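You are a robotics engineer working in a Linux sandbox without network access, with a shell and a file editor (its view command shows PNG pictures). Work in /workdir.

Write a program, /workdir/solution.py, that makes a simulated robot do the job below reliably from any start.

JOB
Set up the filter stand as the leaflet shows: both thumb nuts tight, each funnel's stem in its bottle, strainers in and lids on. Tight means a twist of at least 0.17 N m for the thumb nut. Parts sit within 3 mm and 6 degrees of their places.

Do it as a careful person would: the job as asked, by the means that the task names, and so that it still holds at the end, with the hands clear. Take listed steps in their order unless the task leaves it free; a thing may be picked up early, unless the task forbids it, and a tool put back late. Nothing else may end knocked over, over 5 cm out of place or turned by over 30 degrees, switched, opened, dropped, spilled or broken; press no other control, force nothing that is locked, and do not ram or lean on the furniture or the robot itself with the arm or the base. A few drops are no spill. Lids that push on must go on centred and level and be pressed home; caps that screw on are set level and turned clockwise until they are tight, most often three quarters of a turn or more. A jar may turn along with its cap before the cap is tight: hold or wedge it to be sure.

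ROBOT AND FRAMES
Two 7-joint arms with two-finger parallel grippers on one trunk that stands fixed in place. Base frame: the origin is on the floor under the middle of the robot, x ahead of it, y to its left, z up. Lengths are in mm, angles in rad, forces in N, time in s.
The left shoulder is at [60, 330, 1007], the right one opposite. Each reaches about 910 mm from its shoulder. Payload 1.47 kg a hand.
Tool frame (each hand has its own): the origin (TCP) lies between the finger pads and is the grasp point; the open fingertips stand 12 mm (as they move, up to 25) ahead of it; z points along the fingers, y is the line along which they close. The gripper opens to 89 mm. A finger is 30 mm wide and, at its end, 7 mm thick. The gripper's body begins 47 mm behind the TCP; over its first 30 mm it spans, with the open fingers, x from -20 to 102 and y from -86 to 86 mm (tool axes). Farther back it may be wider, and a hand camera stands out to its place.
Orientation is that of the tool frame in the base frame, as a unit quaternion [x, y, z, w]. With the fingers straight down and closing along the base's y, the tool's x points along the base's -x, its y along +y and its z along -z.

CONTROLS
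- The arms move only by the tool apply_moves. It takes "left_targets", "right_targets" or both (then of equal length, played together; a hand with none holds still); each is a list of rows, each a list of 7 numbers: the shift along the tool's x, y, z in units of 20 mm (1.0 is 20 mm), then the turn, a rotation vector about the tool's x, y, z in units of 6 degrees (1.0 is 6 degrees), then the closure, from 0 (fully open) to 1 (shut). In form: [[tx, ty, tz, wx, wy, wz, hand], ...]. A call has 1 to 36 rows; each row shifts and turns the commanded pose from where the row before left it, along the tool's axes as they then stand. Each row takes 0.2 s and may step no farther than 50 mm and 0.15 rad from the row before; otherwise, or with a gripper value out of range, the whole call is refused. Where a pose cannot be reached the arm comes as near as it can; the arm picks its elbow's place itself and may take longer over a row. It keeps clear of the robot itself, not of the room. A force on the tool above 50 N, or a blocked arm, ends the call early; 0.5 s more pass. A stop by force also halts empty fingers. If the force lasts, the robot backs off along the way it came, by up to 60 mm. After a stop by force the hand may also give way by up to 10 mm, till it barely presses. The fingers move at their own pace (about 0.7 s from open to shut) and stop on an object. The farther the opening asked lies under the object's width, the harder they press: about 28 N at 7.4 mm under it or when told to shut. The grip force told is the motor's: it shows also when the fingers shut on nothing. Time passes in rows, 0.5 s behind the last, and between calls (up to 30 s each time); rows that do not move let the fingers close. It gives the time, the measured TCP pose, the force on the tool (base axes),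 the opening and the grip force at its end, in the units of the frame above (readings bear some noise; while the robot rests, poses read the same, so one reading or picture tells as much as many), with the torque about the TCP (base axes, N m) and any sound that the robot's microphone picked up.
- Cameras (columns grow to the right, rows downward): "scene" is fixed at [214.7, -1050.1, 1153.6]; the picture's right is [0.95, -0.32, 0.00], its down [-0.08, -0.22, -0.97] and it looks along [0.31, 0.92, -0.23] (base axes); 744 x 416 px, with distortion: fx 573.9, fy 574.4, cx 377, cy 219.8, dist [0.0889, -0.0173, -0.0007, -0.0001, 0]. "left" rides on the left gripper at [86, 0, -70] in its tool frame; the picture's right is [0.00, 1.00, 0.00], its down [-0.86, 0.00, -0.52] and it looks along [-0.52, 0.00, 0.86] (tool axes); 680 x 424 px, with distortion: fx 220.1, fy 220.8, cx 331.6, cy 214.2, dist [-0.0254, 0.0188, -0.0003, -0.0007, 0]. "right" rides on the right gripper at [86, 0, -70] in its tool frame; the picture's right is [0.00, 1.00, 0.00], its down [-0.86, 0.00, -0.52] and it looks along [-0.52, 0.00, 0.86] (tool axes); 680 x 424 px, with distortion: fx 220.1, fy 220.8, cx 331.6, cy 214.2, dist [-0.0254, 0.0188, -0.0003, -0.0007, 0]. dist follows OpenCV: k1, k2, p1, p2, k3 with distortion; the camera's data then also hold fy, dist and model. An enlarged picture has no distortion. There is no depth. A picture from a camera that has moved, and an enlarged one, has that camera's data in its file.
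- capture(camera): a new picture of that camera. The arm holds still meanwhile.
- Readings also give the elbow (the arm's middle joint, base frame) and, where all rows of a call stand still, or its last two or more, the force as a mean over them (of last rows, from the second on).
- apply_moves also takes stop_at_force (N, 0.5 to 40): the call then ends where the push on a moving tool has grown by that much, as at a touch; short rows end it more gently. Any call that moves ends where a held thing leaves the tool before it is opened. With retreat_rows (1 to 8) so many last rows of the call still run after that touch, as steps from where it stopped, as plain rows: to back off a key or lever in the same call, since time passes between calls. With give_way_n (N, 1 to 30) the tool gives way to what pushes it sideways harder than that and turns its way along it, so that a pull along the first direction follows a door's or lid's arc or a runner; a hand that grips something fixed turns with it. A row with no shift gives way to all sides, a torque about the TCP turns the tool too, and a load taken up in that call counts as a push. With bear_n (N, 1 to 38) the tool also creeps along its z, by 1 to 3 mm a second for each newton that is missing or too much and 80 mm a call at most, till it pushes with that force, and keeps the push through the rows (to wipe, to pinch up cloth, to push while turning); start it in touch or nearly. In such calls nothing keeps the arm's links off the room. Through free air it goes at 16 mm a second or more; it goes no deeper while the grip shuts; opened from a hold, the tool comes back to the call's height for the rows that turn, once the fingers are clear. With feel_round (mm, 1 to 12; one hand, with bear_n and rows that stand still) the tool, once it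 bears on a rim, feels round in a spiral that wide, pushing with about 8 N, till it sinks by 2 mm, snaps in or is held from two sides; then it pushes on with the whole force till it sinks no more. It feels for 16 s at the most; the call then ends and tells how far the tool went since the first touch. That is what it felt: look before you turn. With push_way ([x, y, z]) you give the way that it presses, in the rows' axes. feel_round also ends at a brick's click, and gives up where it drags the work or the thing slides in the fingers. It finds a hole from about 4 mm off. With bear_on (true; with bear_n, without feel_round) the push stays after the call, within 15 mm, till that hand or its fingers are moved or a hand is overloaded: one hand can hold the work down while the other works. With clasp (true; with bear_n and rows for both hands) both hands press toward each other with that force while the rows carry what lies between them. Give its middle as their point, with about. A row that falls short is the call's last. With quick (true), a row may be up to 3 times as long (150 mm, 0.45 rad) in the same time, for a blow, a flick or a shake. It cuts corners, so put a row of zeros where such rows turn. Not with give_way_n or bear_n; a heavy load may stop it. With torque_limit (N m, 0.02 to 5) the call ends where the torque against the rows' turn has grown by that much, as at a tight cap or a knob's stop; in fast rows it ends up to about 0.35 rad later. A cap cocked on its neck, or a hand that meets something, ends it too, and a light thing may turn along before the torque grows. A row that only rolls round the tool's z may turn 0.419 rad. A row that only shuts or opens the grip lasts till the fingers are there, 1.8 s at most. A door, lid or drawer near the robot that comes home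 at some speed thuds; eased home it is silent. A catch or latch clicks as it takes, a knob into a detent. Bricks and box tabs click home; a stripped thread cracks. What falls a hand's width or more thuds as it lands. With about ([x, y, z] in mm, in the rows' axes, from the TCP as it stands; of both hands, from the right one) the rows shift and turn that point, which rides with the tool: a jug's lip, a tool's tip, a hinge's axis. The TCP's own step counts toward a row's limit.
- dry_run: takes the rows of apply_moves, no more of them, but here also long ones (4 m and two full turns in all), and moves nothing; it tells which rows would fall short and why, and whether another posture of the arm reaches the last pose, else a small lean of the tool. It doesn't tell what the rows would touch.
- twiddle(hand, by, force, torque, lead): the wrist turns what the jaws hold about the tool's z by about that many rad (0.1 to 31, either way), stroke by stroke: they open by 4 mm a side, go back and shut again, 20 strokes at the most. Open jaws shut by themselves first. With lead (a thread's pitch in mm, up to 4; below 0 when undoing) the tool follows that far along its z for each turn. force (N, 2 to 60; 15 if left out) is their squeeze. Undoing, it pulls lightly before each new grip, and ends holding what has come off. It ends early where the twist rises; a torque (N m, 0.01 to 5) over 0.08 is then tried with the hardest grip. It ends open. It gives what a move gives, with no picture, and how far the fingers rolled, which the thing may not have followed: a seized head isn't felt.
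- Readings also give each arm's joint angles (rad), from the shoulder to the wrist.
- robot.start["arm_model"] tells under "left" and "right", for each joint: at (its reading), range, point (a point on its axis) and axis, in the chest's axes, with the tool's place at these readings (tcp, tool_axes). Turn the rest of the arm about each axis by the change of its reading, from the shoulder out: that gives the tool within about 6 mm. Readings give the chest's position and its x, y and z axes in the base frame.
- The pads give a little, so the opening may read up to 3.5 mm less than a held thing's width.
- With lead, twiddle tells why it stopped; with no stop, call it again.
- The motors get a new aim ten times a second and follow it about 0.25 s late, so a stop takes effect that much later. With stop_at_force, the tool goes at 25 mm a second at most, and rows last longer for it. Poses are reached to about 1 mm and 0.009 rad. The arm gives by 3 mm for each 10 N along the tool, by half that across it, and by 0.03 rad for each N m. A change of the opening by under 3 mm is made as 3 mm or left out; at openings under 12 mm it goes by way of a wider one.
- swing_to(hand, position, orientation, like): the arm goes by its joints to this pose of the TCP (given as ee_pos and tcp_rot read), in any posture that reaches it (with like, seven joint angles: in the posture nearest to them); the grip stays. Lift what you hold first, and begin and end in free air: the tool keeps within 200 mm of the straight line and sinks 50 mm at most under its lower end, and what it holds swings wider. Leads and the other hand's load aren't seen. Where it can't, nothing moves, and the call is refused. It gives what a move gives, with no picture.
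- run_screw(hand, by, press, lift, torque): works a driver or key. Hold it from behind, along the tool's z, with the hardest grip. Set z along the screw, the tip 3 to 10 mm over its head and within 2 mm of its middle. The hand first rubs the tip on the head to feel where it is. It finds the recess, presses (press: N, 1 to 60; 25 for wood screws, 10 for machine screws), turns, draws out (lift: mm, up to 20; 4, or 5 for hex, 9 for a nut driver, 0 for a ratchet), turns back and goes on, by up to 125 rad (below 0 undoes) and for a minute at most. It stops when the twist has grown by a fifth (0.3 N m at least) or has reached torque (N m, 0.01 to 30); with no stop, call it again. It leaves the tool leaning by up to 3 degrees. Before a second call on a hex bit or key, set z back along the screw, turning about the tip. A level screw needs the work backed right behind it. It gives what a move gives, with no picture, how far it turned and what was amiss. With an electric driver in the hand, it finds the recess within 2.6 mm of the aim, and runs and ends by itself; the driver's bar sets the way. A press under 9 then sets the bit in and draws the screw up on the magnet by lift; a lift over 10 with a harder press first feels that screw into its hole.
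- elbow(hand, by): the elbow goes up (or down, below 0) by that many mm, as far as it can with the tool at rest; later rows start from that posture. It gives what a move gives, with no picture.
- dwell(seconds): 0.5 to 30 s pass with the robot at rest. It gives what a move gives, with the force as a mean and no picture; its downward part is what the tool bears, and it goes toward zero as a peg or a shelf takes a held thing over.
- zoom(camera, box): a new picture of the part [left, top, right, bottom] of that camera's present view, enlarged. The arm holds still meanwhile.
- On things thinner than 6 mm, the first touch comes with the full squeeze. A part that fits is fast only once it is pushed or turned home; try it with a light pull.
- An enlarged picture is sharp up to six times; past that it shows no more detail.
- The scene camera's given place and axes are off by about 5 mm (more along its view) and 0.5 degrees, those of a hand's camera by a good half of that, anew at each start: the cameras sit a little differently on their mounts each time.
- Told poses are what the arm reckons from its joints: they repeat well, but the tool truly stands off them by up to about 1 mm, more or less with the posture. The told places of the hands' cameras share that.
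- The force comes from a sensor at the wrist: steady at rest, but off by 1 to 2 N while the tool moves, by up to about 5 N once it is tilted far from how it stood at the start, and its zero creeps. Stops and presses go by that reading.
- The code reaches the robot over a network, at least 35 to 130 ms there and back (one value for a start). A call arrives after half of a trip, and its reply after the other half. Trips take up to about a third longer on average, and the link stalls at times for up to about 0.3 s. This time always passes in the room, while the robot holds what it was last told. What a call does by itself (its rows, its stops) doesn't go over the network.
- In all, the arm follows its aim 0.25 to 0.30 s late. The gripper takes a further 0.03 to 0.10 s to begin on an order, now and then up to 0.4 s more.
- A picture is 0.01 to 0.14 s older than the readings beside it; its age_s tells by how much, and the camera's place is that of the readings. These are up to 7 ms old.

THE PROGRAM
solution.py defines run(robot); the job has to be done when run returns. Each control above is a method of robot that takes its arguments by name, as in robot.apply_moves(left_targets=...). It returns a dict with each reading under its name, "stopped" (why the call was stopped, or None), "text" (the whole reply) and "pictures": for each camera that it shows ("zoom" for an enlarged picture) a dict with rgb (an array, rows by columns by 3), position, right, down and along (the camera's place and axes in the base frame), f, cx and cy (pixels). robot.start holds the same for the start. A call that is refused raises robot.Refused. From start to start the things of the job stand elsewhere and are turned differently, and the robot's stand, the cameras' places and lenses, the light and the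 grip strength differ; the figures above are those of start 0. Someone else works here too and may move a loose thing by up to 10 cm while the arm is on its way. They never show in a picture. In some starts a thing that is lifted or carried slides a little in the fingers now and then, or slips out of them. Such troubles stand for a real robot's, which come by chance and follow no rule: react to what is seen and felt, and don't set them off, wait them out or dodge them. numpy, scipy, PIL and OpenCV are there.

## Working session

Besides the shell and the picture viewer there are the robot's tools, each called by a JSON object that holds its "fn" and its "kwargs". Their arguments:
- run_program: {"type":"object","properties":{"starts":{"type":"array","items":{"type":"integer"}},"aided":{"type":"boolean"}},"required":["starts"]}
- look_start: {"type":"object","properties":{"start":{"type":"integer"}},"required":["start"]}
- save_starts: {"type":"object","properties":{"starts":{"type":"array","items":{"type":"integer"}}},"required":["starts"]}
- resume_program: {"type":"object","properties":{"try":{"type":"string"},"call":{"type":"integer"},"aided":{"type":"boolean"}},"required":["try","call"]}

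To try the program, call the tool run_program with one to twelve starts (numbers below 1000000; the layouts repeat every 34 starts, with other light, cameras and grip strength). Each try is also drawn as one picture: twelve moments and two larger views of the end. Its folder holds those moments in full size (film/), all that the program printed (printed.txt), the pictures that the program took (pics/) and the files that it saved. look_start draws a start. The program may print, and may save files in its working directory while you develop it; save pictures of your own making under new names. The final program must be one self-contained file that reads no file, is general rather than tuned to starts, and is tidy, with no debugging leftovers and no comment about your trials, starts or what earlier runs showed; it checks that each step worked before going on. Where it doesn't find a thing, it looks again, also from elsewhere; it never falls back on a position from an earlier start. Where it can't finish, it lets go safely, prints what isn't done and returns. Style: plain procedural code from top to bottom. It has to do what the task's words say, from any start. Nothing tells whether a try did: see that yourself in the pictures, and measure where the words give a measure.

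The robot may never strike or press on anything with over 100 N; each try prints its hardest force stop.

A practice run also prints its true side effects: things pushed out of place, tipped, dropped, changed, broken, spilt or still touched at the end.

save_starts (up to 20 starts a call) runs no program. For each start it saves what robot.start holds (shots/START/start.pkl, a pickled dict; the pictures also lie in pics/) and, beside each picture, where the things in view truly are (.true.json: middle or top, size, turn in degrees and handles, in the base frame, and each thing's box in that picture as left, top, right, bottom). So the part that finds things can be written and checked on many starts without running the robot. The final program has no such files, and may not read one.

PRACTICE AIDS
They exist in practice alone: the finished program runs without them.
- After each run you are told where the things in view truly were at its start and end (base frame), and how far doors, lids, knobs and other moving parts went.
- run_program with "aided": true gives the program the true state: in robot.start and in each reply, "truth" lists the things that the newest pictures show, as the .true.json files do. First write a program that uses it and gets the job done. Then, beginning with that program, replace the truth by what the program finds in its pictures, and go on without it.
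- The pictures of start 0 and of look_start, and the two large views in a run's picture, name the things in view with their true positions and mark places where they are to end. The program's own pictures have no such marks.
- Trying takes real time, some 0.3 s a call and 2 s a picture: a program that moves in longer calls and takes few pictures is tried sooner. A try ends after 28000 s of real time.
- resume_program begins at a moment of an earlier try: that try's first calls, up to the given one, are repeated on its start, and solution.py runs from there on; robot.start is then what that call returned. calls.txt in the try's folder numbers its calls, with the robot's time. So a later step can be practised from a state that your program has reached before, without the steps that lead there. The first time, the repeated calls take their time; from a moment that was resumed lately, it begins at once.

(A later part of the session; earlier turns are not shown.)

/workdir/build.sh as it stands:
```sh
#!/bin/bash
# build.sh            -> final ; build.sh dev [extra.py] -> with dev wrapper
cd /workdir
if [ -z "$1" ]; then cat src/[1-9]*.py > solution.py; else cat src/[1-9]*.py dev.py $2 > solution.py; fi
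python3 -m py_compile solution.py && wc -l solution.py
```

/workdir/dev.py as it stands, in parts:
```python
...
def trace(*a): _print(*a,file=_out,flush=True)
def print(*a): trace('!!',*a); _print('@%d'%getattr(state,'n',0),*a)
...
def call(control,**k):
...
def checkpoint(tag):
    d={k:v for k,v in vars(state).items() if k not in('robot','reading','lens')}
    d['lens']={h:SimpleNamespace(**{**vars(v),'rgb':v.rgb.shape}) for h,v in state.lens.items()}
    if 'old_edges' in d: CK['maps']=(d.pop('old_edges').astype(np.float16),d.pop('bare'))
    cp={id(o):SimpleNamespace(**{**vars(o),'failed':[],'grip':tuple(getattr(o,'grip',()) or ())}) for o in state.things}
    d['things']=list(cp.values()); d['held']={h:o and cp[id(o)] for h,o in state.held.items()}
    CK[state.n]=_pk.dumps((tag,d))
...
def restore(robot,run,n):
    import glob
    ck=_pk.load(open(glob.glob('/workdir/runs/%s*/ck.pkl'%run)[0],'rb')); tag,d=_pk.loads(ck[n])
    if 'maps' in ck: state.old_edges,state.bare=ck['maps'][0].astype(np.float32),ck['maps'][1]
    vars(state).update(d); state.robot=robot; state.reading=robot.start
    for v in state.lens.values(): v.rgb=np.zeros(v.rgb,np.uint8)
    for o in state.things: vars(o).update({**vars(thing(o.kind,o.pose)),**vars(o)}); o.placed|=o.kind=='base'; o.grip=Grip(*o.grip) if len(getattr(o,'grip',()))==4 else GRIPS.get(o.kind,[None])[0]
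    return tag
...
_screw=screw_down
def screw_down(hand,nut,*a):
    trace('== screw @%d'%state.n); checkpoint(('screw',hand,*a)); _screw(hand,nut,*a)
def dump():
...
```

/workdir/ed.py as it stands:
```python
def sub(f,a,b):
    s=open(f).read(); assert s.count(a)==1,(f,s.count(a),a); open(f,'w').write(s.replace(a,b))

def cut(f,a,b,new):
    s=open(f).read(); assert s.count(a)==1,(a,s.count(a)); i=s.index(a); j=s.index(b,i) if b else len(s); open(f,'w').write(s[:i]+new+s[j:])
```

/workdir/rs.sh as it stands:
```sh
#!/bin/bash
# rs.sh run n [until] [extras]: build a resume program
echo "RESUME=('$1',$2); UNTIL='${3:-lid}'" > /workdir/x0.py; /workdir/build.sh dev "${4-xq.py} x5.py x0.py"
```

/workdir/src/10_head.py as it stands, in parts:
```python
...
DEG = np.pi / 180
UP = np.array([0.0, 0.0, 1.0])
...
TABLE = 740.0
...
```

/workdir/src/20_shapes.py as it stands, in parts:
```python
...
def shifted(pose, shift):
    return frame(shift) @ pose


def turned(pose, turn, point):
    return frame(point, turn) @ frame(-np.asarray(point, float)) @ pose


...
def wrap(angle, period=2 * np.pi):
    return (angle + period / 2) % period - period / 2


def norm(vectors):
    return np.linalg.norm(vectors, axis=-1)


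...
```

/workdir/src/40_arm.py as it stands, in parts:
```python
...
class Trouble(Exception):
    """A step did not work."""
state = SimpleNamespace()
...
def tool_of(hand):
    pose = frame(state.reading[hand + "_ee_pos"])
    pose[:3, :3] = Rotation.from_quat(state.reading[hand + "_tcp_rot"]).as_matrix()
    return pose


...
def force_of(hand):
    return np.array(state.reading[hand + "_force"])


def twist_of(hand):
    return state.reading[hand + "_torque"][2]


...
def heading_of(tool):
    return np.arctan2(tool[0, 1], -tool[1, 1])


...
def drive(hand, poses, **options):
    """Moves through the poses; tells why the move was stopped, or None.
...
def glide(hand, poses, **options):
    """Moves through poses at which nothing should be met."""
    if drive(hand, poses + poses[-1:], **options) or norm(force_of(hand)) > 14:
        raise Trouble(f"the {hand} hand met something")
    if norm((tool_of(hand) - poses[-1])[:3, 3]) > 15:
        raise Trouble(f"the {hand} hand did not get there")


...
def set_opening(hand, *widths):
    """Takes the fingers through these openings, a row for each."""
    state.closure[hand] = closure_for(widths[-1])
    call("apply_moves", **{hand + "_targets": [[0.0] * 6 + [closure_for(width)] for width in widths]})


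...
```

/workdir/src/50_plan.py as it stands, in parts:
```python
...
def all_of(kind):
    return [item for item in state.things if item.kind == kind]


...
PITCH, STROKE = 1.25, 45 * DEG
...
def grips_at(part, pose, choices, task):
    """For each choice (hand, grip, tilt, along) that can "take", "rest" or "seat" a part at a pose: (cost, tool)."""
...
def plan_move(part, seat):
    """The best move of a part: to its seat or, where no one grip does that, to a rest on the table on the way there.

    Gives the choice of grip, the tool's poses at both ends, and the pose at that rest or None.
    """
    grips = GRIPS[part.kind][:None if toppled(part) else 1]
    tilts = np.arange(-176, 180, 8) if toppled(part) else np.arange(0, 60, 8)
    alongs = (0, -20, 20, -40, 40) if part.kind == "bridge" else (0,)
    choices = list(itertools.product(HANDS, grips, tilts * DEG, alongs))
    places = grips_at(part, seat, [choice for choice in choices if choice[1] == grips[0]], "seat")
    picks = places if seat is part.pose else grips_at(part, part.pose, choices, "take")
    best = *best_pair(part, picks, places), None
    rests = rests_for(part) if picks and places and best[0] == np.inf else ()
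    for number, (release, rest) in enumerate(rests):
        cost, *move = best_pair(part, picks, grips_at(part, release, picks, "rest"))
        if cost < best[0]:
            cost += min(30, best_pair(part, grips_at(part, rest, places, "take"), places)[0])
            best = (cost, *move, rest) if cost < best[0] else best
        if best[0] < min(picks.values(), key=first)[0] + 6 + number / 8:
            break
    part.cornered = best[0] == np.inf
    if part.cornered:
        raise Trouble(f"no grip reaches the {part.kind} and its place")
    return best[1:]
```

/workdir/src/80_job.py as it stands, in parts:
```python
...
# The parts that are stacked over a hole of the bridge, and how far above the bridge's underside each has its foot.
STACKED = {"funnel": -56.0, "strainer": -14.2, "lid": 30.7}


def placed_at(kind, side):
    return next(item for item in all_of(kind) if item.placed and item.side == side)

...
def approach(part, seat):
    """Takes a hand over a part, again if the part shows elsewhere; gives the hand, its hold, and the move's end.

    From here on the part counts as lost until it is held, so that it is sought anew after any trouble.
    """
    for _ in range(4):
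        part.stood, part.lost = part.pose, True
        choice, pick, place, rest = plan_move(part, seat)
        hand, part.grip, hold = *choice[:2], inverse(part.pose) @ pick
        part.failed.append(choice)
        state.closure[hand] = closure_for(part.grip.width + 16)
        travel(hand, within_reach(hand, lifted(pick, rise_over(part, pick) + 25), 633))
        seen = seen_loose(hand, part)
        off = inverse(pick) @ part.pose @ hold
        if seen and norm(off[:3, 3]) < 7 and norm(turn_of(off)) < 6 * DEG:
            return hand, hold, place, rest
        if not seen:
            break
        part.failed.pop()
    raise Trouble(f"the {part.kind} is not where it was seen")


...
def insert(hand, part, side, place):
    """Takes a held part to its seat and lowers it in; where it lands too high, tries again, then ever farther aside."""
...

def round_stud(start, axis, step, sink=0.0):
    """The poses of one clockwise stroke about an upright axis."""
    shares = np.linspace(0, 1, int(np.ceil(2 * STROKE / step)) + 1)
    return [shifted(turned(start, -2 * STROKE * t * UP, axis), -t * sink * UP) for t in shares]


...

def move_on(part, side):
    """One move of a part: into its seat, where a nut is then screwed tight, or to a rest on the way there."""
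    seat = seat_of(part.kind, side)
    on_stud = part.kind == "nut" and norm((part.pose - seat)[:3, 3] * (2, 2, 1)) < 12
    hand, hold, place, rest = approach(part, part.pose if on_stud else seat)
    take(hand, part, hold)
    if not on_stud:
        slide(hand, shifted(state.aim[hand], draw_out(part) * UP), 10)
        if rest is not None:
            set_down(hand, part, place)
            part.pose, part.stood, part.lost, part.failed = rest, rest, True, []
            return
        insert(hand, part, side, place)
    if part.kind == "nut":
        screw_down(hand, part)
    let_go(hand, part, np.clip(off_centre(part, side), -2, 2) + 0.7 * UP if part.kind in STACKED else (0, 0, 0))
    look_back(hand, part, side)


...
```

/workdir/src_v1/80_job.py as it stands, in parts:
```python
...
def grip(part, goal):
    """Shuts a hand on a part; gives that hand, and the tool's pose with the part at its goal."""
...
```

```bash
cd /workdir && grep -n "== screw\|===== funnel" runs/034_start137/trace.txt; awk '/== screw/{n++} n==5' runs/034_start137/trace.txt | sed -n '85,100p;150,200p' | sed 's/ Ey.*//; s/  */ /g'; grep "^ grip.* w 24" runs/034_start13[6-9]/trace.txt | cut -c1-120
```

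```text
214:== screw @159
363:== screw @301
387:== screw @319
438:== screw @365
533:== screw @450
827:===== funnel -1 @742 real 1356 cpu 21 rss 313
858:===== funnel 1 @763 real 1380 cpu 23 rss 313
 #534 993s screw_down r 14 [595.4, -40.7, 932.8] F [0.0, 0.3, -0.1] T [-0.02, 0.02, 0.0] w 33.1 0.1
 #535 994s set_opening r 2 [595.0, -40.5, 932.9] F [-0.3, 0.4, 0.0] T [-0.04, -0.01, 0.0] w 24.4 4.1
 #536 997s screw_down r 13 [593.2, -40.3, 932.8] F [-0.2, 0.3, 0.0] T [-0.05, 0.0, 0.0] w 24.4 4.1
 #537 998s set_opening r 2 [593.2, -40.3, 932.8] F [0.0, 0.3, 0.0] T [-0.03, 0.01, 0.0] w 33.1 0.1
 #538 1002s screw_down r 14 [594.3, -40.1, 934.0] F [0.0, 0.4, -0.1] T [-0.03, 0.01, 0.0] w 33.1 0.0
 #539 1003s set_opening r 2 [594.3, -40.0, 933.5] F [-0.1, 0.4, 1.0] T [-0.01, 0.01, 0.01] w 24.4 4.2
 #540 1006s screw_down r 13 [593.4, -40.6, 933.2] F [-0.1, 0.4, 0.3] T [-0.02, 0.04, 0.0] w 24.4 4.1
 #541 1007s set_opening r 2 [593.4, -40.6, 933.1] F [0.1, 0.3, 0.0] T [-0.03, 0.02, 0.0] w 33.1 0.1
 #542 1011s screw_down r 14 [595.1, -39.8, 932.3] F [-0.1, 0.3, 0.1] T [-0.04, -0.01, 0.0] w 33.1 0.0
 #543 1012s set_opening r 2 [594.9, -39.7, 932.4] F [-0.6, 0.5, 0.3] T [-0.02, 0.03, 0.01] w 24.4 4.3
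 #544 1015s screw_down r 13 [592.7, -40.3, 932.2] F [0.3, 0.4, 0.0] T [-0.04, 0.03, 0.02] w 24.4 3.7
 #545 1016s set_opening r 2 [592.8, -40.3, 932.2] F [0.1, 0.4, 0.1] T [-0.04, 0.03, 0.0] w 33.1 0.1
 #546 1020s screw_down r 14 [594.6, -41.1, 932.6] F [0.2, 0.3, 0.1] T [-0.03, 0.04, 0.0] w 33.1 0.1
 #547 1021s set_opening r 2 [594.1, -40.8, 932.8] F [-1.6, 0.8, 0.5] T [-0.02, 0.06, 0.02] w 24.8 4.4
 #548 1024s screw_down r 13 [593.3, -40.0, 932.5] F [0.0, 0.2, 0.1] T [-0.02, 0.03, 0.0] w 24.4 4.0
 #549 1025s set_opening r 2 [593.3, -40.0, 932.5] F [0.0, 0.3, 0.0] T [-0.03, 0.01, 0.01] w 33.1 0.2
 #599 1137s set_opening r 2 [593.8, -39.2, 932.7] F [-2.3, 1.1, 0.8] T [-0.07, 0.07, 0.0] w 24.8 4.4
 #600 1140s screw_down r 13 [593.1, -40.7, 932.4] F [0.0, 0.8, 0.1] T [-0.04, 0.02, -0.03] w 24.8 4.3
 #601 1142s set_opening r 2 [593.1, -40.7, 932.4] F [0.1, 0.5, 0.1] T [-0.05, 0.02, 0.01] w 32.8 0.1
 #602 1145s screw_down r 14 [594.6, -40.2, 931.7] F [0.1, 0.5, 0.2] T [-0.05, 0.02, 0.01] w 32.8 0.1
 #603 1146s set_opening r 2 [593.5, -39.4, 932.6] F [-2.1, 0.9, 0.6] T [-0.04, 0.12, 0.02] w 24.8 4.5
 #604 1149s screw_down r 13 [592.4, -39.8, 932.7] F [-0.7, 0.7, 0.6] T [-0.03, 0.06, -0.02] w 24.8 4.0
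 #605 1151s set_opening r 2 [592.4, -39.8, 932.7] F [0.4, 0.4, 0.2] T [-0.04, 0.07, 0.01] w 32.8 0.1
 #606 1154s screw_down r 14 [594.5, -40.4, 932.1] F [0.3, 0.6, -0.1] T [-0.06, 0.05, 0.01] w 32.8 0.0
 #607 1156s set_opening r 2 [593.5, -39.9, 932.3] F [-2.2, 1.3, 0.5] T [-0.07, 0.1, 0.01] w 24.8 3.9
 #608 1159s screw_down r 13 [593.3, -40.4, 932.3] F [0.4, 0.4, 0.1] T [-0.05, 0.02, -0.03] w 24.8 3.3
 #609 1160s set_opening r 2 [593.3, -40.4, 932.3] F [0.2, 0.6, -0.1] T [-0.08, 0.03, 0.0] w 32.8 0.1
 #610 1163s screw_down r 14 [594.9, -40.9, 932.5] F [0.3, 0.6, 0.0] T [-0.08, 0.06, 0.01] w 32.8 0.3
 #611 1165s set_opening r 4 [593.7, -39.8, 932.9] F [-2.9, 1.0, 1.2] T [-0.07, 0.11, 0.0] w 24.8 18.9
 #612 1166s screw_down r 2 [593.7, -39.9, 932.9] F [-2.5, 0.9, 0.9] T [-0.07, 0.08, 0.09] w 24.8 18.8
 #613 1167s screw_down r 2 [593.6, -40.4, 932.9] F [-2.6, 0.9, 0.7] T [-0.09, 0.07, 0.07] w 24.8 18.7
 #614 1168s screw_down r 2 [593.7, -40.1, 932.9] F [-3.2, 1.3, 1.4] T [-0.07, 0.11, 0.07] w 24.8 18.4
 #615 1169s screw_down r 2 [593.4, -40.5, 932.7] F [-2.5, 1.1, 1.3] T [-0.02, 0.07, -0.02] w 24.4 18.4
 #616 1170s screw_down r 2 [593.4, -40.2, 932.6] F [-2.9, 1.0, 1.6] T [-0.07, 0.14, 0.1] w 24.4 17.6
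 #617 1171s screw_down r 2 [593.1, -40.9, 932.6] F [-3.1, 1.2, 1.5] T [-0.06, 0.09, 0.14] w 24.1 18.0
 #618 1172s screw_down r 2 [593.2, -40.8, 932.6] F [-3.6, 1.2, 1.6] T [-0.08, 0.1, 0.16] w 24.1 17.8
 #619 1173s screw_down r 2 [593.4, -40.6, 932.7] F [-4.8, 1.3, 2.1] T [-0.07, 0.13, 0.19] w 24.1 17.9
 #620 1174s screw_down r 2 [593.3, -40.7, 932.7] F [-4.1, 1.3, 1.8] T [-0.03, 0.14, 0.21] w 24.4 18.0
 #621 1175s screw_down r 2 [593.3, -40.3, 932.7] F [-3.0, 1.2, 1.3] T [-0.03, 0.05, 0.09] w 24.4 18.1
 #622 1176s screw_down r 2 [593.2, -40.0, 932.6] F [-4.4, 1.5, 3.2] T [-0.07, 0.12, 0.18] w 24.4 17.4
 #623 1177s screw_down r 2 [593.2, -40.6, 932.4] F [-4.3, 1.2, 3.0] T [-0.03, 0.11, 0.19] w 24.8 18.9
 #624 1178s screw_down r 2 [593.4, -40.9, 932.4] F [-4.1, 1.7, 3.0] T [-0.08, 0.11, 0.18] w 24.8 18.8
 #625 1179s screw_down r 2 [592.9, -41.9, 932.0] F [-2.5, 1.5, 1.7] T [-0.04, 0.1, 0.16] w 24.8 18.5
 #626 1180s screw_down r 2 [593.2, -41.7, 932.0] F [-2.6, 1.3, 1.9] T [-0.07, 0.11, 0.15] w 24.8 18.9
 #627 1181s screw_down r 2 [593.5, -41.2, 932.1] F [-2.7, 1.3, 1.5] T [-0.05, 0.13, 0.13] w 24.8 18.6
 #628 1182s screw_down r 2 [593.5, -41.1, 931.9] F [-0.9, 1.2, 1.5] T [-0.1, 0.03, 0.12] w 24.8 18.6
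 #629 1183s screw_down r 2 [593.5, -41.0, 931.8] F [-0.2, 1.1, 2.6] T [-0.09, 0.05, 0.09] w 24.8 18.6
 #630 1184s screw_down r 2 [593.1, -41.2, 931.8] F [0.7, 1.0, 0.8] T [0.03, 0.1, 0.07] w 24.8 18.6
 #631 1185s screw_down r 2 [593.0, -41.3, 931.8] F [0.1, 0.9, 0.3] T [-0.05, 0.07, 0.06] w 24.8 18.2
 #632 1186s screw_down r 2 [593.3, -41.5, 931.6] F [-0.1, 1.0, 0.1] T [-0.08, 0.05, 0.03] w 24.4 18.6
 #633 1188s screw_down r 2 [593.3, -41.5, 931.6] F [0.3, 0.5, 0.1] T [-0.05, 0.07, 0.08] w 24.4 17.5
 #634 1189s screw_down r 2 [593.0, -41.6, 931.8] F [2.8, 0.0, 0.0] T [-0.08, 0.03, 0.14] w 24.1 18.1
 #635 1190s screw_down r 2 [592.8, -41.4, 932.1] F [3.1, 0.0, 0.2] T [-0.11, 0.02, 0.19] w 24.4 18.1
 #636 1191s screw_down r 2 [592.6, -41.3, 932.4] F [3.3, -0.3, 0.0] T [-0.15, -0.01, 0.19] w 24.4 17.7
 #637 1192s screw_down r 2 [592.6, -40.3, 932.6] F [1.2, -0.1, 0.3] T [-0.2, 0.01, 0.21] w 24.4 17.5
 #638 1193s screw_down r 2 [592.4, -40.9, 932.9] F [1.2, 0.8, 0.1] T [-0.06, 0.04, 0.2] w 24.4 17.7
 #639 1194s screw_down r 2 [592.3, -41.0, 933.0] F [0.6, 0.6, 0.0] T [-0.08, 0.09, 0.18] w 24.8 17.8
 #640 1195s screw_down r 2 [591.9, -40.6, 932.5] F [1.1, 0.3, 0.1] T [-0.07, 0.06, 0.17] w 24.8 18.9
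 #641 1196s screw_down r 2 [591.8, -40.5, 932.6] F [0.3, 0.7, 0.1] T [-0.08, 0.04, 0.16] w 24.8 18.7
 #642 1197s screw_down r 2 [592.3, -40.4, 932.7] F [-1.5, 1.3, 0.0] T [-0.05, 0.07, 0.13] w 24.8 18.7
 #643 1198s screw_down r 2 [592.0, -41.6, 932.6] F [-0.5, 0.7, 1.5] T [-0.09, 0.05, 0.12] w 24.8 18.6
 #644 1200s screw_down r 2 [592.0, -41.5, 932.1] F [0.2, 0.9, 2.1] T [-0.08, 0.04, 0.12] w 24.8 19.4
 #645 1200s screw_down r 2 [591.8, -41.3, 932.1] F [0.0, 0.9, 0.6] T [-0.05, 0.05, 0.1] w 24.8 19.2
 #646 1201s screw_down r 2 [592.2, -40.5, 932.2] F [0.4, 0.7, 0.1] T [-0.06, 0.08, 0.08] w 24.8 17.9
 #647 1202s screw_down r 2 [592.2, -40.4, 932.2] F [0.4, 0.7, 0.1] T [-0.06, 0.07, 0.06] w 24.8 18.5
 #648 1203s screw_down r 2 [592.2, -40.4, 932.2] F [0.2, 0.7, -0.1] T [-0.07, 0.04, 0.02] w 24.4 18.6
 #649 1204s screw_down r 2 [591.7, -40.8, 932.2] F [0.5, 1.2, 0.0] T [-0.06, 0.07, 0.1] w 24.4 17.2
runs/034_start136/trace.txt: grip right w 24 tilt 16 along 0 head -6 78 from [ 715.81 -264.66  766.  ] r[ -0.    -0.   -
runs/034_start136/trace.txt: grip right w 24 tilt 0 along 0 head -6 65 from [ 709.99 -324.25  766.  ] r[ -0.    -0.   -9
runs/034_start137/trace.txt: grip right w 24 tilt 32 along 0 head 59 65 from [ 655.27 -166.74  766.  ] r[ -0.    -0.   -
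runs/034_start137/trace.txt: grip right w 24 tilt 40 along 0 head 65 65 from [764.7  -75.23 913.3 ] r[  0.19   0.15 -84.
runs/034_start137/trace.txt: grip right w 24 tilt 40 along 0 head 35 65 from [763.79 -75.43 905.6 ] r[ -0.65   0.05 -84.
runs/034_start137/trace.txt: grip right w 24 tilt 48 along 0 head 65 65 from [763.86 -75.05 905.6 ] r[ -0.65   0.05 -84.
runs/034_start137/trace.txt: grip right w 24 tilt 56 along 0 head 65 65 from [763.78 -75.58 905.6 ] r[ -0.65   0.05 -84.
runs/034_start137/trace.txt: grip right w 24 tilt 0 along 0 head -1 74 from [ 654.04 -226.84  766.  ] r[ -0.    -0.   -9
runs/034_start138/trace.txt: grip left w 24 tilt 8 along 0 head -51 20 from [579.69 -69.61 766.  ] r[  0.     0.   -81.2
runs/034_start138/trace.txt: grip right w 24 tilt 0 along 0 head 9 91 from [ 588.82 -128.92  766.  ] r[  0.     0.   -81
runs/034_start139/trace.txt: grip left w 24 tilt 0 along 0 head -59 25 from [ 489.59 -173.6   766.  ] r[ 0.   0.  90.8] 
runs/034_start139/trace.txt: grip right w 24 tilt 0 along 0 head 1 72 from [ 490.44 -233.74  766.  ] r[ 0.   0.  90.8] r
```

```bash
cd /workdir && grep -h "set_opening . 4 .* w 24\.[0-9] " runs/0{17,18,19,2,3}*/trace.txt 2>/dev/null | sed 's/.* w 24\.[0-9] //; s/ .*//' | sort -n | awk '{a[NR]=$1} END{print NR, a[1],a[2],a[3],a[int(NR/4)],a[int(NR/2)],a[int(3*NR/4)],a[NR]}'
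cat > x6.py <<'E'

def nut_yaw(hand):
    r=call('zoom',camera=hand,box=[200,150,470,330])
    return [(t['name'][-4:],t['yaw'],t['centre']) for t in r.get('truth',[]) if t['name'] in('thumb nut',) ]
def run(robot):
    _print(restore(robot,'034_start137',450)); hand='right'
    state.aim[hand]=start=tool_of(hand); state.held[hand]=None
    nut=[o for o in all_of('nut') if not o.placed][0]; axis=(start@nut.in_hand)[:3,3]; _print(axis,start[:3,3])
    _print('start',nut_yaw(hand))
    for label,opening,step,n in (('w-9',15,0.04,16),('shut',0,0.04,16),('shut fast',0,0.14,0)):
        set_opening(hand,27,*[opening]*3); _print(label,'force',state.reading[hand+'_gripper_force'],nut_yaw(hand))
        poses=round_stud(start,axis,step)
        if n:
            T=[]
            for i,p in enumerate(poses[1:n+1]):
                drive(hand,[p,p]); T.append((twist_of(hand),nut_yaw(hand)[-1][1] if i%2 else ''))
            _print(T)
        else: drive(hand,poses[1:]); n=len(poses)-1
        set_opening(hand,33,33); _print(label,'after',nut_yaw(hand)); glide(hand,poses[:n+1][::-1])
    r=call('twiddle',hand=hand,by=1.0,force=60,torque=0.33); _print(r['text']); _print(nut_yaw(hand))
E
./build.sh dev x6.py
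```

```text
105 17.5 17.6 18.2 21.6 24.4 25.4 26.9
1760 solution.py
```

{"fn": "resume_program", "kwargs": {"try": "034_start137", "call": 610, "aided": true}}

```text
start 137: the program ran to its end; ended at 1235 s after 67 calls; force stops 1, the hardest at 57 N; side effects: none; picture: runs/035_start137/film.png
truly, at the start (base frame, mm): filter stand base middle [679.0, -57.0, 752.0], turned 168.0 degrees; funnel bridge middle [497.0, -161.0, 751.0], turned -91.0 degrees; square post middle [702.0, -169.0, 831.0], turned -91.0 degrees; catch bottle middle [488.0, -319.0, 786.0], turned -25.0 degrees; plastic funnel middle [605.0, 73.0, 781.0], turned 176.0 degrees; cone strainer middle [635.0, 427.0, 765.0], turned -166.0 degrees; strainer lid middle [546.0, 393.0, 754.0], turned 101.0 degrees; square post middle [701.0, -229.0, 831.0], turned -91.0 degrees; catch bottle middle [781.0, -276.0, 786.0], turned -78.0 degrees; plastic funnel middle [472.0, 248.0, 781.0], turned -26.0 degrees; cone strainer middle [736.0, 91.0, 765.0], turned -172.0 degrees; strainer lid middle [465.0, 139.0, 754.0], turned -90.0 degrees; thumb nut middle [655.0, -168.0, 772.0], turned -91.0 degrees; thumb nut middle [654.0, -228.0, 772.0], turned -91.0 degrees; post block middle [680.0, -198.0, 756.0], turned -91.0 degrees; bridge rest middle [500.0, 0.0, 745.0], turned -90.0 degrees
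truly, at the end (base frame, mm): filter stand base middle [679.0, -57.0, 752.0], turned 168.0 degrees; funnel bridge middle [678.0, -58.0, 899.0], turned -12.0 degrees; square post middle [764.0, -76.0, 831.0], turned 169.0 degrees; catch bottle middle [642.0, -50.0, 804.0], turned -26.0 degrees; plastic funnel middle [605.0, 73.0, 781.0], turned 176.0 degrees; cone strainer middle [635.0, 427.0, 765.0], turned -166.0 degrees; strainer lid middle [546.0, 393.0, 754.0], turned 101.0 degrees; square post middle [593.0, -40.0, 831.0], turned -104.0 degrees; catch bottle middle [714.0, -65.0, 804.0], turned -147.0 degrees; plastic funnel middle [472.0, 248.0, 781.0], turned -26.0 degrees; cone strainer middle [736.0, 91.0, 765.0], turned -172.0 degrees; strainer lid middle [465.0, 139.0, 754.0], turned -90.0 degrees; thumb nut middle [764.0, -76.0, 911.0], turned -95.0 degrees; thumb nut middle [593.0, -40.0, 911.0], turned -30.0 degrees; bridge rest middle [500.0, 0.0, 745.0], turned -90.0 degrees; post block middle [679.0, -197.0, 756.0], turned -91.0 degrees
('screw', 'right')
[594.07 -39.48 905.9 ] [594.9 -40.3 932.7]
start [(' nut', -95.0, [764.0, -75.0, 911.0]), (' nut', -14.0, [593.0, -40.0, 911.0])]
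w-9 force 19.0 [(' nut', -95.0, [765.0, -75.0, 911.0]), (' nut', -14.0, [593.0, -39.0, 912.0])]
[(0.1, ''), (0.05, -14.0), (0.06, ''), (0.02, -14.0), (0.11, ''), (0.16, -15.0), (0.18, ''), (0.18, -18.0), (0.22, ''), (0.25, -21.0), (0.17, ''), (0.16, -21.0), (0.15, ''), (0.15, -21.0), (0.07, ''), (0.08, -21.0)]
w-9 after [(' nut', -95.0, [764.0, -76.0, 911.0]), (' nut', -21.0, [592.0, -40.0, 911.0])]
shut force 20.6 [(' nut', -95.0, [765.0, -75.0, 911.0]), (' nut', -21.0, [593.0, -39.0, 912.0])]
[(0.16, ''), (0.16, -21.0), (0.07, ''), (0.17, -23.0), (0.11, ''), (0.11, -23.0), (0.08, ''), (0.04, -23.0), (0.14, ''), (0.12, -24.0), (0.21, ''), (0.19, -27.0), (0.25, ''), (0.14, -28.0), (0.2, ''), (0.18, -29.0)]
shut after [(' nut', -95.0, [764.0, -76.0, 911.0]), (' nut', -29.0, [593.0, -40.0, 911.0])]
shut fast force 21.1 [(' nut', -95.0, [765.0, -76.0, 911.0]), (' nut', -28.0, [593.0, -40.0, 912.0])]
shut fast after [(' nut', -95.0, [764.0, -76.0, 911.0]), (' nut', -30.0, [593.0, -40.0, 911.0])]
time: 1235.3
left_ee_pos: [480.0, 300.0, 1399.7]
left_tcp_rot: [0.82, 0.0, 0.572, 0.0]
left_force: [-0.4, -0.1, -0.9]
left_mean force: [-0.4, -0.09, -0.9]
left_torque: [0.01, -0.12, 0.01]
left_gripper_width: 88.8
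left_gripper_force: 0.2
left_joint angles: [-0.618, -0.81, 0.374, 2.025, 0.668, 0.71, -0.396]
left_elbow: [-74.0, 210.9, 1244.0]
right_ee_pos: [593.2, -40.8, 932.5]
right_tcp_rot: [0.99, 0.14, 0.001, -0.002]
right_force: [0.3, 0.6, 0.2]
right_mean force: [0.23, 0.62, 0.14]
right_torque: [-0.09, 0.04, 0.02]
right_gripper_width: 37.6
right_gripper_force: 0.0
right_joint angles: [0.464, 0.49, 0.04, 1.48, -0.019, 1.168, 0.227]
right_elbow: [224.0, -245.9, 1240.9]
chest position: [0.2, 0.1, 1007.0]
chest axes: [[1.0, 0.0, 0.0], [0.0, 1.0, 0.0], [0.0, 0.0, 1.0]]
stops so far: 1, the hardest at 57 N
fingers rolled: 0.995
strokes: 1
[(' nut', -95.0, [764.0, -76.0, 911.0]), (' nut', -30.0, [593.0, -40.0, 911.0])]
```

```bash
cd /workdir && tail -8 runs/035_start137/trace.txt | cut -c1-260; tail -5 runs/035_start137/calls.txt | cut -c1-300; grep -i "stop" runs/035_start137/calls.txt | grep -v stop_at | cut -c1-200 | head
```

```text
   #505 1212s run r 2 [594.2, -40.9, 932.7] F [-3.5, 1.4, 2.8] T [-0.01, 0.18, 0.18] w 24.8 20.8 Ey -239 J [ 0.5  0.5 -0.   1.5  0.   1.2 -0.2] 
   #507 1214s set_opening r 2 [593.9, -40.9, 932.6] F [0.4, 0.5, -0.1] T [-0.05, 0.06, 0.01] w 32.8 0.1 Ey -238 J [ 0.5  0.5 -0.   1.5  0.   1.2 -0.2] 
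   #509 1218s run r 18 [595.9, -42.0, 931.2] F [0.2, 0.4, 0.2] T [-0.05, 0.04, 0.01] w 32.8 0.1 Ey -248 J [ 0.4  0.5  0.1  1.5 -0.   1.2 -0.8] 
   #510 1220s set_opening r 4 [593.6, -40.7, 931.6] F [-3.9, 1.7, 1.6] T [-0.03, 0.18, 0.04] w 24.4 21.1 Ey -248 J [ 0.4  0.5  0.1  1.5 -0.   1.2 -0.8] 
   #512 1223s run r 12 [594.3, -41.2, 931.3] F [1.6, 0.7, 0.2] T [-0.03, 0.02, 0.23] w 24.4 21.1 Ey -228 J [ 0.6  0.5 -0.2  1.5  0.1  1.2  0.7] 
   #513 1224s set_opening r 2 [594.3, -41.1, 932.3] F [0.3, 0.5, 0.1] T [-0.06, 0.04, 0.01] w 33.5 0.0 Ey -228 J [ 0.6  0.5 -0.2  1.5  0.1  1.2  0.7] 
   #515 1228s run r 14 [595.0, -42.0, 932.5] F [0.2, 0.7, 0.0] T [-0.1, 0.04, 0.01] w 33.5 0.0 Ey -250 J [ 0.4  0.5  0.1  1.5 -0.1  1.2 -0.8] 
   #516 1235s run r 0 [593.2, -40.8, 932.5] F [0.3, 0.6, 0.2] T [-0.09, 0.04, 0.02] w 37.6 0.0 Ey -245 J [ 0.5  0.5  0.   1.5 -0.   1.2  0.2] ['fingers rolled: 0.995', 'strokes: 1']
673 1224.2 s apply_moves
674 1224.2 s zoom
675 1227.6 s apply_moves
676 1235.3 s twiddle
677 1235.3 s zoom
```

```bash
cd /workdir && grep -c "stopped" runs/035_start137/trace.txt; grep "left the tool" runs/0*/trace.txt | sed 's/ F \[.*w / w /; s/Ey.*\[.stopped/stopped/' | cut -c1-330 | head -12; cat runs/035_start137/printed.txt | head -3
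```

```text
0
runs/017_start7/trace.txt:   #51 62s travel r 14 [786.6, -140.3, 913.1] w the measured one']
runs/018_start11/trace.txt:   #291 431s mount r 3 [702.6, -28.4, 824.5] w the measured one']
runs/019_start18/trace.txt:   #51 73s travel r 21 [724.8, -213.6, 925.8] w the measured one']
runs/019_start20/trace.txt:   #362 502s travel l 9 [470.8, 377.5, 887.8] w the measured one']
runs/026_start50/trace.txt:   #52 62s travel r 15 [570.3, -154.0, 923.4] w the measured one']
runs/033_start101/trace.txt:   #54 72s travel l 19 [398.4, -161.4, 920.3] w the measured one']
runs/033_start114/trace.txt:   #49 62s travel r 27 [679.8, -364.9, 933.3] w the measured one']
runs/033_start114/trace.txt:   #184 249s move_on r 3 [472.1, -195.4, 782.9] w the measured one']
runs/033_start118/trace.txt:   #238 335s travel l 14 [728.6, 162.1, 989.1] w the measured one']
runs/034_start137/trace.txt:   #289 519s screw_down r 13 [759.0, -73.8, 934.8] w the measured one']
runs/034_start137/trace.txt:   #357 644s screw_down r 13 [758.2, -80.1, 934.1] w the measured one']
runs/034_start137/trace.txt:   #803 1389s travel l 11 [715.4, 46.4, 957.8] w the measured one']
('screw', 'right')
[594.07 -39.48 905.9 ] [594.9 -40.3 932.7]
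start [(' nut', -95.0, [764.0, -75.0, 911.0]), (' nut', -14.0, [593.0, -40.0, 911.0])]
```

```bash
cd /workdir && python3 - <<'E'
from ed import sub,cut
cut('src/80_job.py','def round_stud(','def move_on(','''def turn_about(hand, start, axis, angle):
    """Turns the hand about an upright axis to so far clockwise from start; a nut that slips may end the move early."""
    now = wrap(heading_of(start) - heading_of(state.aim[hand]))
    angles = np.linspace(now, angle, int(abs(angle - now) / 0.14) + 2)
    stopped = drive(hand, [turned(start, -turn * UP, axis) for turn in (*angles[1:], angle)])
    if (stopped and "held thing" not in stopped) or norm(force_of(hand)) > 14:
        raise Trouble(f"the {hand} hand met something")


def firm_stroke(hand, nut, start, axis):
    """Turns a nut in the hardest grip, in small steps and no farther than is ample; gives the greatest twist felt."""
    idle, hardest = twist_of(hand), 0.0
    set_opening(hand, nut.grip.width + 3, nut.grip.width - 3, 0, 0)
    for angle in np.arange(0.04, 2 * STROKE, 0.04):
        turn_about(hand, start, axis, angle)
        hardest = max(hardest, twist_of(hand) - idle)
        if hardest > AMPLE:
            break
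    return hardest


def screw_down(hand, nut):
    """Swings the hand about the stud, stroke by stroke: lightly holding the nut until it drags, then firmly.

    Where the fingers slip short of an ample twist, three strokes have to show that it is tight.
    """
    width, start, state.held[hand] = nut.grip.width, tool_of(hand), None
    axis = (start @ nut.in_hand)[:3, 3]
    lowest = start[2, 3] - (axis[2] - TABLE - 164.5) + 1
    dragged, twists = 0, []
    for number in range(45):
        start = shifted(start, -min(PITCH * STROKE / np.pi, start[2, 3] - lowest) * UP)
        if dragged < 2 and number < 30:
            set_opening(hand, *[width - 1.5] * 2)
            turn_about(hand, start, axis, 2 * STROKE)
            twist = twist_of(hand)
            set_opening(hand, *[width + 9] * 2)
            dragged = dragged + 1 if abs(twist - twist_of(hand)) > 0.035 else 0
        else:
            twists.append(firm_stroke(hand, nut, start, axis))
            nut.tight = twists[-1] > AMPLE or sum(twist > TIGHT for twist in twists) == 3
            if nut.tight:
                return
            set_opening(hand, *[width + 9] * 2)
            dragged *= twists[-1] > TIGHT / 2
        turn_about(hand, start, axis, 0)
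    raise Trouble("the nut does not come tight")


''')
sub('src/80_job.py','''STACKED = {"funnel": -56.0, "strainer": -14.2, "lid": 30.7}
''','''STACKED = {"funnel": -56.0, "strainer": -14.2, "lid": 30.7}

# The twist (N m) at which a nut is tight, with a margin for the reading, and the twist past which it is not turned.
TIGHT, AMPLE = 0.19, 0.27
''')
sub('src/80_job.py','''    From here on the part counts as lost until it is held, so that it is sought anew after any trouble.
''','''    With no seat, the part is to be turned where it is. From here on it counts as lost until it is held,
    so that it is sought anew after any trouble.
''')
sub('src/80_job.py','approach(part, part.pose if on_stud else seat)','approach(part, None if on_stud else seat)')
sub('src/50_plan.py','''    places = grips_at(part, seat, [choice for choice in choices if choice[1] == grips[0]], "seat")
    picks = places if seat is part.pose else grips_at(part, part.pose, choices, "take")
''','''    upright_choices = [choice for choice in choices if choice[1] == grips[0]]
    places = grips_at(part, part.pose if seat is None else seat, upright_choices, "seat")
    picks = places if seat is None else grips_at(part, part.pose, choices, "take")
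''')
E
cat > t40.py <<'E'
import sys,re,glob
for run in sys.argv[1:]:
  for f in sorted(glob.glob('runs/%s*/trace.txt'%run)):
    print(f.split('/')[1], *[l.strip() for l in open(f) if l.startswith(' screwed')],sep='\n   ')
E
python3 - <<'E'
from ed import sub
sub('dev.py','''    trace('== screw @%d'%state.n); checkpoint(('screw',hand,*a)); _screw(hand,nut,*a)''','''    trace('== screw @%d'%state.n); checkpoint(('screw',hand,*a)); FS.clear(); n=state.n; _screw(hand,nut,*a)
    trace(' screwed: calls',state.n-n,'tilt %.0f'%(np.arccos(-tool_of(hand)[2,2])/DEG),'firm (at call, peak, force)',FS)
FS=[]; _fs=firm_stroke
def firm_stroke(hand,*a):
    n=state.n; r=_fs(hand,*a); FS.append((n,round(r,2),state.reading[hand+'_gripper_force'])); return r''')
E
./rs.sh 034_start137 143 nut ""
```

```text
1777 solution.py
```

{"fn": "resume_program", "kwargs": {"try": "034_start137", "call": 143}}

```text
start 137: the program ran to its end; ended at 940 s after 436 calls; force stops 0; side effects: none; picture: runs/036_start137/film.png
truly, at the start (base frame, mm): filter stand base middle [679.0, -57.0, 752.0], turned 168.0 degrees; funnel bridge middle [497.0, -161.0, 751.0], turned -91.0 degrees; square post middle [702.0, -169.0, 831.0], turned -91.0 degrees; catch bottle middle [488.0, -319.0, 786.0], turned -25.0 degrees; plastic funnel middle [605.0, 73.0, 781.0], turned 176.0 degrees; cone strainer middle [635.0, 427.0, 765.0], turned -166.0 degrees; strainer lid middle [546.0, 393.0, 754.0], turned 101.0 degrees; square post middle [701.0, -229.0, 831.0], turned -91.0 degrees; catch bottle middle [781.0, -276.0, 786.0], turned -78.0 degrees; plastic funnel middle [472.0, 248.0, 781.0], turned -26.0 degrees; cone strainer middle [736.0, 91.0, 765.0], turned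 -172.0 degrees; strainer lid middle [465.0, 139.0, 754.0], turned -90.0 degrees; thumb nut middle [655.0, -168.0, 772.0], turned -91.0 degrees; thumb nut middle [654.0, -228.0, 772.0], turned -91.0 degrees; post block middle [680.0, -198.0, 756.0], turned -91.0 degrees; bridge rest middle [500.0, 0.0, 745.0], turned -90.0 degrees
truly, at the end (base frame, mm): filter stand base middle [679.0, -57.0, 752.0], turned 168.0 degrees; funnel bridge middle [678.0, -57.0, 899.0], turned -12.0 degrees; square post middle [765.0, -75.0, 831.0], turned 168.0 degrees; catch bottle middle [644.0, -50.0, 804.0], turned -22.0 degrees; plastic funnel middle [605.0, 73.0, 781.0], turned 176.0 degrees; cone strainer middle [635.0, 427.0, 765.0], turned -166.0 degrees; strainer lid middle [546.0, 393.0, 754.0], turned 101.0 degrees; square post middle [592.0, -39.0, 831.0], turned -104.0 degrees; catch bottle middle [715.0, -64.0, 804.0], turned -150.0 degrees; plastic funnel middle [472.0, 248.0, 781.0], turned -26.0 degrees; cone strainer middle [736.0, 91.0, 765.0], turned -172.0 degrees; strainer lid middle [465.0, 139.0, 754.0], turned -90.0 degrees; thumb nut middle [765.0, -75.0, 911.0], turned -97.0 degrees; thumb nut middle [592.0, -39.0, 911.0], turned -36.0 degrees; tube connector middle [470.0, -463.0, 746.0], turned 180.0 degrees; tube connector middle [507.0, -441.0, 746.0], turned 180.0 degrees
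('mount', 'nut', -1)
@579 done
```

```bash
cd /workdir && python3 t40.py 036; grep "left the tool" runs/036*/trace.txt | cut -c1-100; grep "turn_about r 2 " runs/036*/trace.txt | sed 's/.* T \[[^,]*,[^,]*, //; s/\].*//' | tr '\n' ' '
```

```text
036_start137
   screwed: calls 149 tilt 33 firm (at call, peak, force) [(279, 0.28, 19.9)]
   screwed: calls 244 tilt 0 firm (at call, peak, force) [(446, 0.25, 19.5), (488, 0.26, 20.5), (530, 0.26, 20.9)]
0.04 0.07 0.05 0.02 0.0 -0.02 -0.01 0.05 0.07 0.1 0.1 0.15 0.17 0.18 0.14 0.13 0.11 0.1 0.1 0.07 0.05 0.04 0.01 -0.02 0.07 0.19 0.17 0.22 0.11 0.09 0.08 0.06 0.02 0.12 0.12 0.16 0.18 0.2 0.2 0.24 0.24 0.15 0.18 0.17 0.16 0.16 0.14 0.11 0.09 0.06 0.06 0.03 0.08 0.17 0.22 0.23 0.18 0.16 0.15 0.16 0.12 0.1 0.07 0.06 0.06 0.02 0.16 0.21 0.26 0.19 0.16 0.18 0.17 0.13 0.13 0.11 0.14 0.08 0.05 0.13 0.2 0.25 0.22 0.18 0.18 0.18 0.13 0.12 0.12 0.09 0.06 -0.07 0.08 0.17 0.24 0.22 0.18 0.2 0.18 0.15 0.12 0.12 0.08 0.07 0.07 0.04 0.18 0.23 0.28 0.22 0.19 0.17 0.14 0.16 0.12 0.11 0.09 0.07 0.03 0.12 0.19 0.25 0.23 0.19 0.13 0.18 0.13 0.11 0.12 0.09 0.07 0.03 0.1 0.18 0.22 0.26 0.18 0.16 0.16 0.15 0.15 0.11 0.11 0.09 0.06 
```

```bash
cd /workdir && awk '/== screw/{n++} n==1' runs/036*/trace.txt | grep "turn_about r 1[0-9] \|set_opening r 2 " | sed 's/.* T \[[^,]*,[^,]*, //; s/\] w / /; s/ .*//' | head -120 | paste - - - - | awk '{a+=$1;b+=$2;c+=$3;d+=$4; cc+=$3*$3; dd+=$4*$4; n++; printf "%s %s %s %s | ",$1,$2,$3,$4} END{print ""; print a/n,b/n,c/n,d/n, sqrt(cc/n-c*c/n/n), sqrt(dd/n-d*d/n/n)}'
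```

```text
-0.08 0.04 0.02 -0.08 | -0.08 0.02 0.04 -0.08 | -0.07 0.02 0.01 -0.06 | -0.06 0.02 0.03 -0.07 | -0.07 0.03 0.02 -0.07 | -0.07 0.02 0.01 -0.07 | -0.06 0.03 0.01 -0.07 | -0.07 0.04 0.03 -0.06 | -0.06 0.03 0.02 -0.09 | -0.06 0.03 0.03 -0.06 | -0.06 0.02 0.02 -0.08 | -0.06 0.04 0.02 -0.07 | -0.08 0.03 0.02 -0.06 | -0.05 0.05 0.02 -0.07 | -0.04 0.02 0.02 -0.07 | -0.07 0.03 0.03 -0.07 | -0.06 0.04 0.03 -0.05 | -0.04 0.05 0.04 -0.04 | -0.05 0.01 0.02 -0.05 | -0.05 0.02 0.03 -0.06 | -0.05 0.03 0.02 -0.05 | -0.05 0.03 0.03 -0.03 | -0.03 0.04 0.02 -0.04 | -0.02 0.05 0.03 -0.05 | -0.05 0.04 0.03 -0.04 | -0.04 0.03 0.02 -0.05 | -0.04 0.03 0.02 -0.04 | -0.04 0.02 0.02 -0.05 | -0.04 0.04 0.02 -0.03 | -0.04 0.02 0.01 -0.06 | 
-0.0546667 0.0306667 0.023 -0.059 0.00781025 0.0151327
```

```bash
cd /workdir && python3 - <<'E'
from ed import sub,cut
cut('src/80_job.py','def firm_stroke(','def move_on(','''def light_stroke(hand, nut, start, axis):
    """Swings back, then turns a nut in a grip that slips easily; gives the twist that is left at the end."""
    turn_about(hand, start, axis, 0)
    set_opening(hand, *[nut.grip.width - 1.5] * 2)
    turn_about(hand, start, axis, 2 * STROKE)
    twist = twist_of(hand)
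    set_opening(hand, *[nut.grip.width + 9] * 2)
    return twist - twist_of(hand)


def firm_stroke(hand, nut, start, axis):
    """Turns a nut in the hardest grip, in small steps and no farther than is ample; gives the greatest twist felt.

    The sensor's zero changes along the stroke, so it is read on the swing back.
    """
    marks, zeros, hardest = np.linspace(0, 2 * STROKE, 7), [], 0.0
    for angle in marks[::-1]:
        turn_about(hand, start, axis, angle)
        zeros.insert(0, twist_of(hand))
    set_opening(hand, nut.grip.width + 3, nut.grip.width - 3, 0, 0)
    for angle in np.arange(0.04, 2 * STROKE, 0.04):
        turn_about(hand, start, axis, angle)
        hardest = max(hardest, twist_of(hand) - np.interp(angle, marks, zeros))
        if hardest > AMPLE:
            break
    set_opening(hand, *[nut.grip.width + 9] * 2)
    return hardest


def screw_down(hand, nut):
    """Swings the hand about the stud, stroke by stroke: lightly holding the nut until it drags, then firmly.

    Where the fingers slip short of an ample twist, three strokes have to show that it is tight.
    """
    start, state.held[hand] = tool_of(hand), None
    axis = (start @ nut.in_hand)[:3, 3]
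    lowest = start[2, 3] - (axis[2] - TABLE - 164.5) + 1
    dragged, twists = 0, []
    for number in range(45):
        start = shifted(start, -min(PITCH * STROKE / np.pi, start[2, 3] - lowest) * UP)
        if dragged < 2 and number < 30:
            dragged = dragged + 1 if abs(light_stroke(hand, nut, start, axis)) > 0.035 else 0
            continue
        twists.append(firm_stroke(hand, nut, start, axis))
        dragged = 2 if twists[-1] > TIGHT / 2 else 0
        nut.tight = twists[-1] > AMPLE or sum(twist > TIGHT for twist in twists) == 3
        if nut.tight:
            return
    raise Trouble("the nut does not come tight")


''')
sub('dev.py',"FS.append((n,round(r,2),state.reading[hand+'_gripper_force']))","FS.append((n,round(float(r),2)))")
E
./build.sh dev
```

```text
1771 solution.py
```

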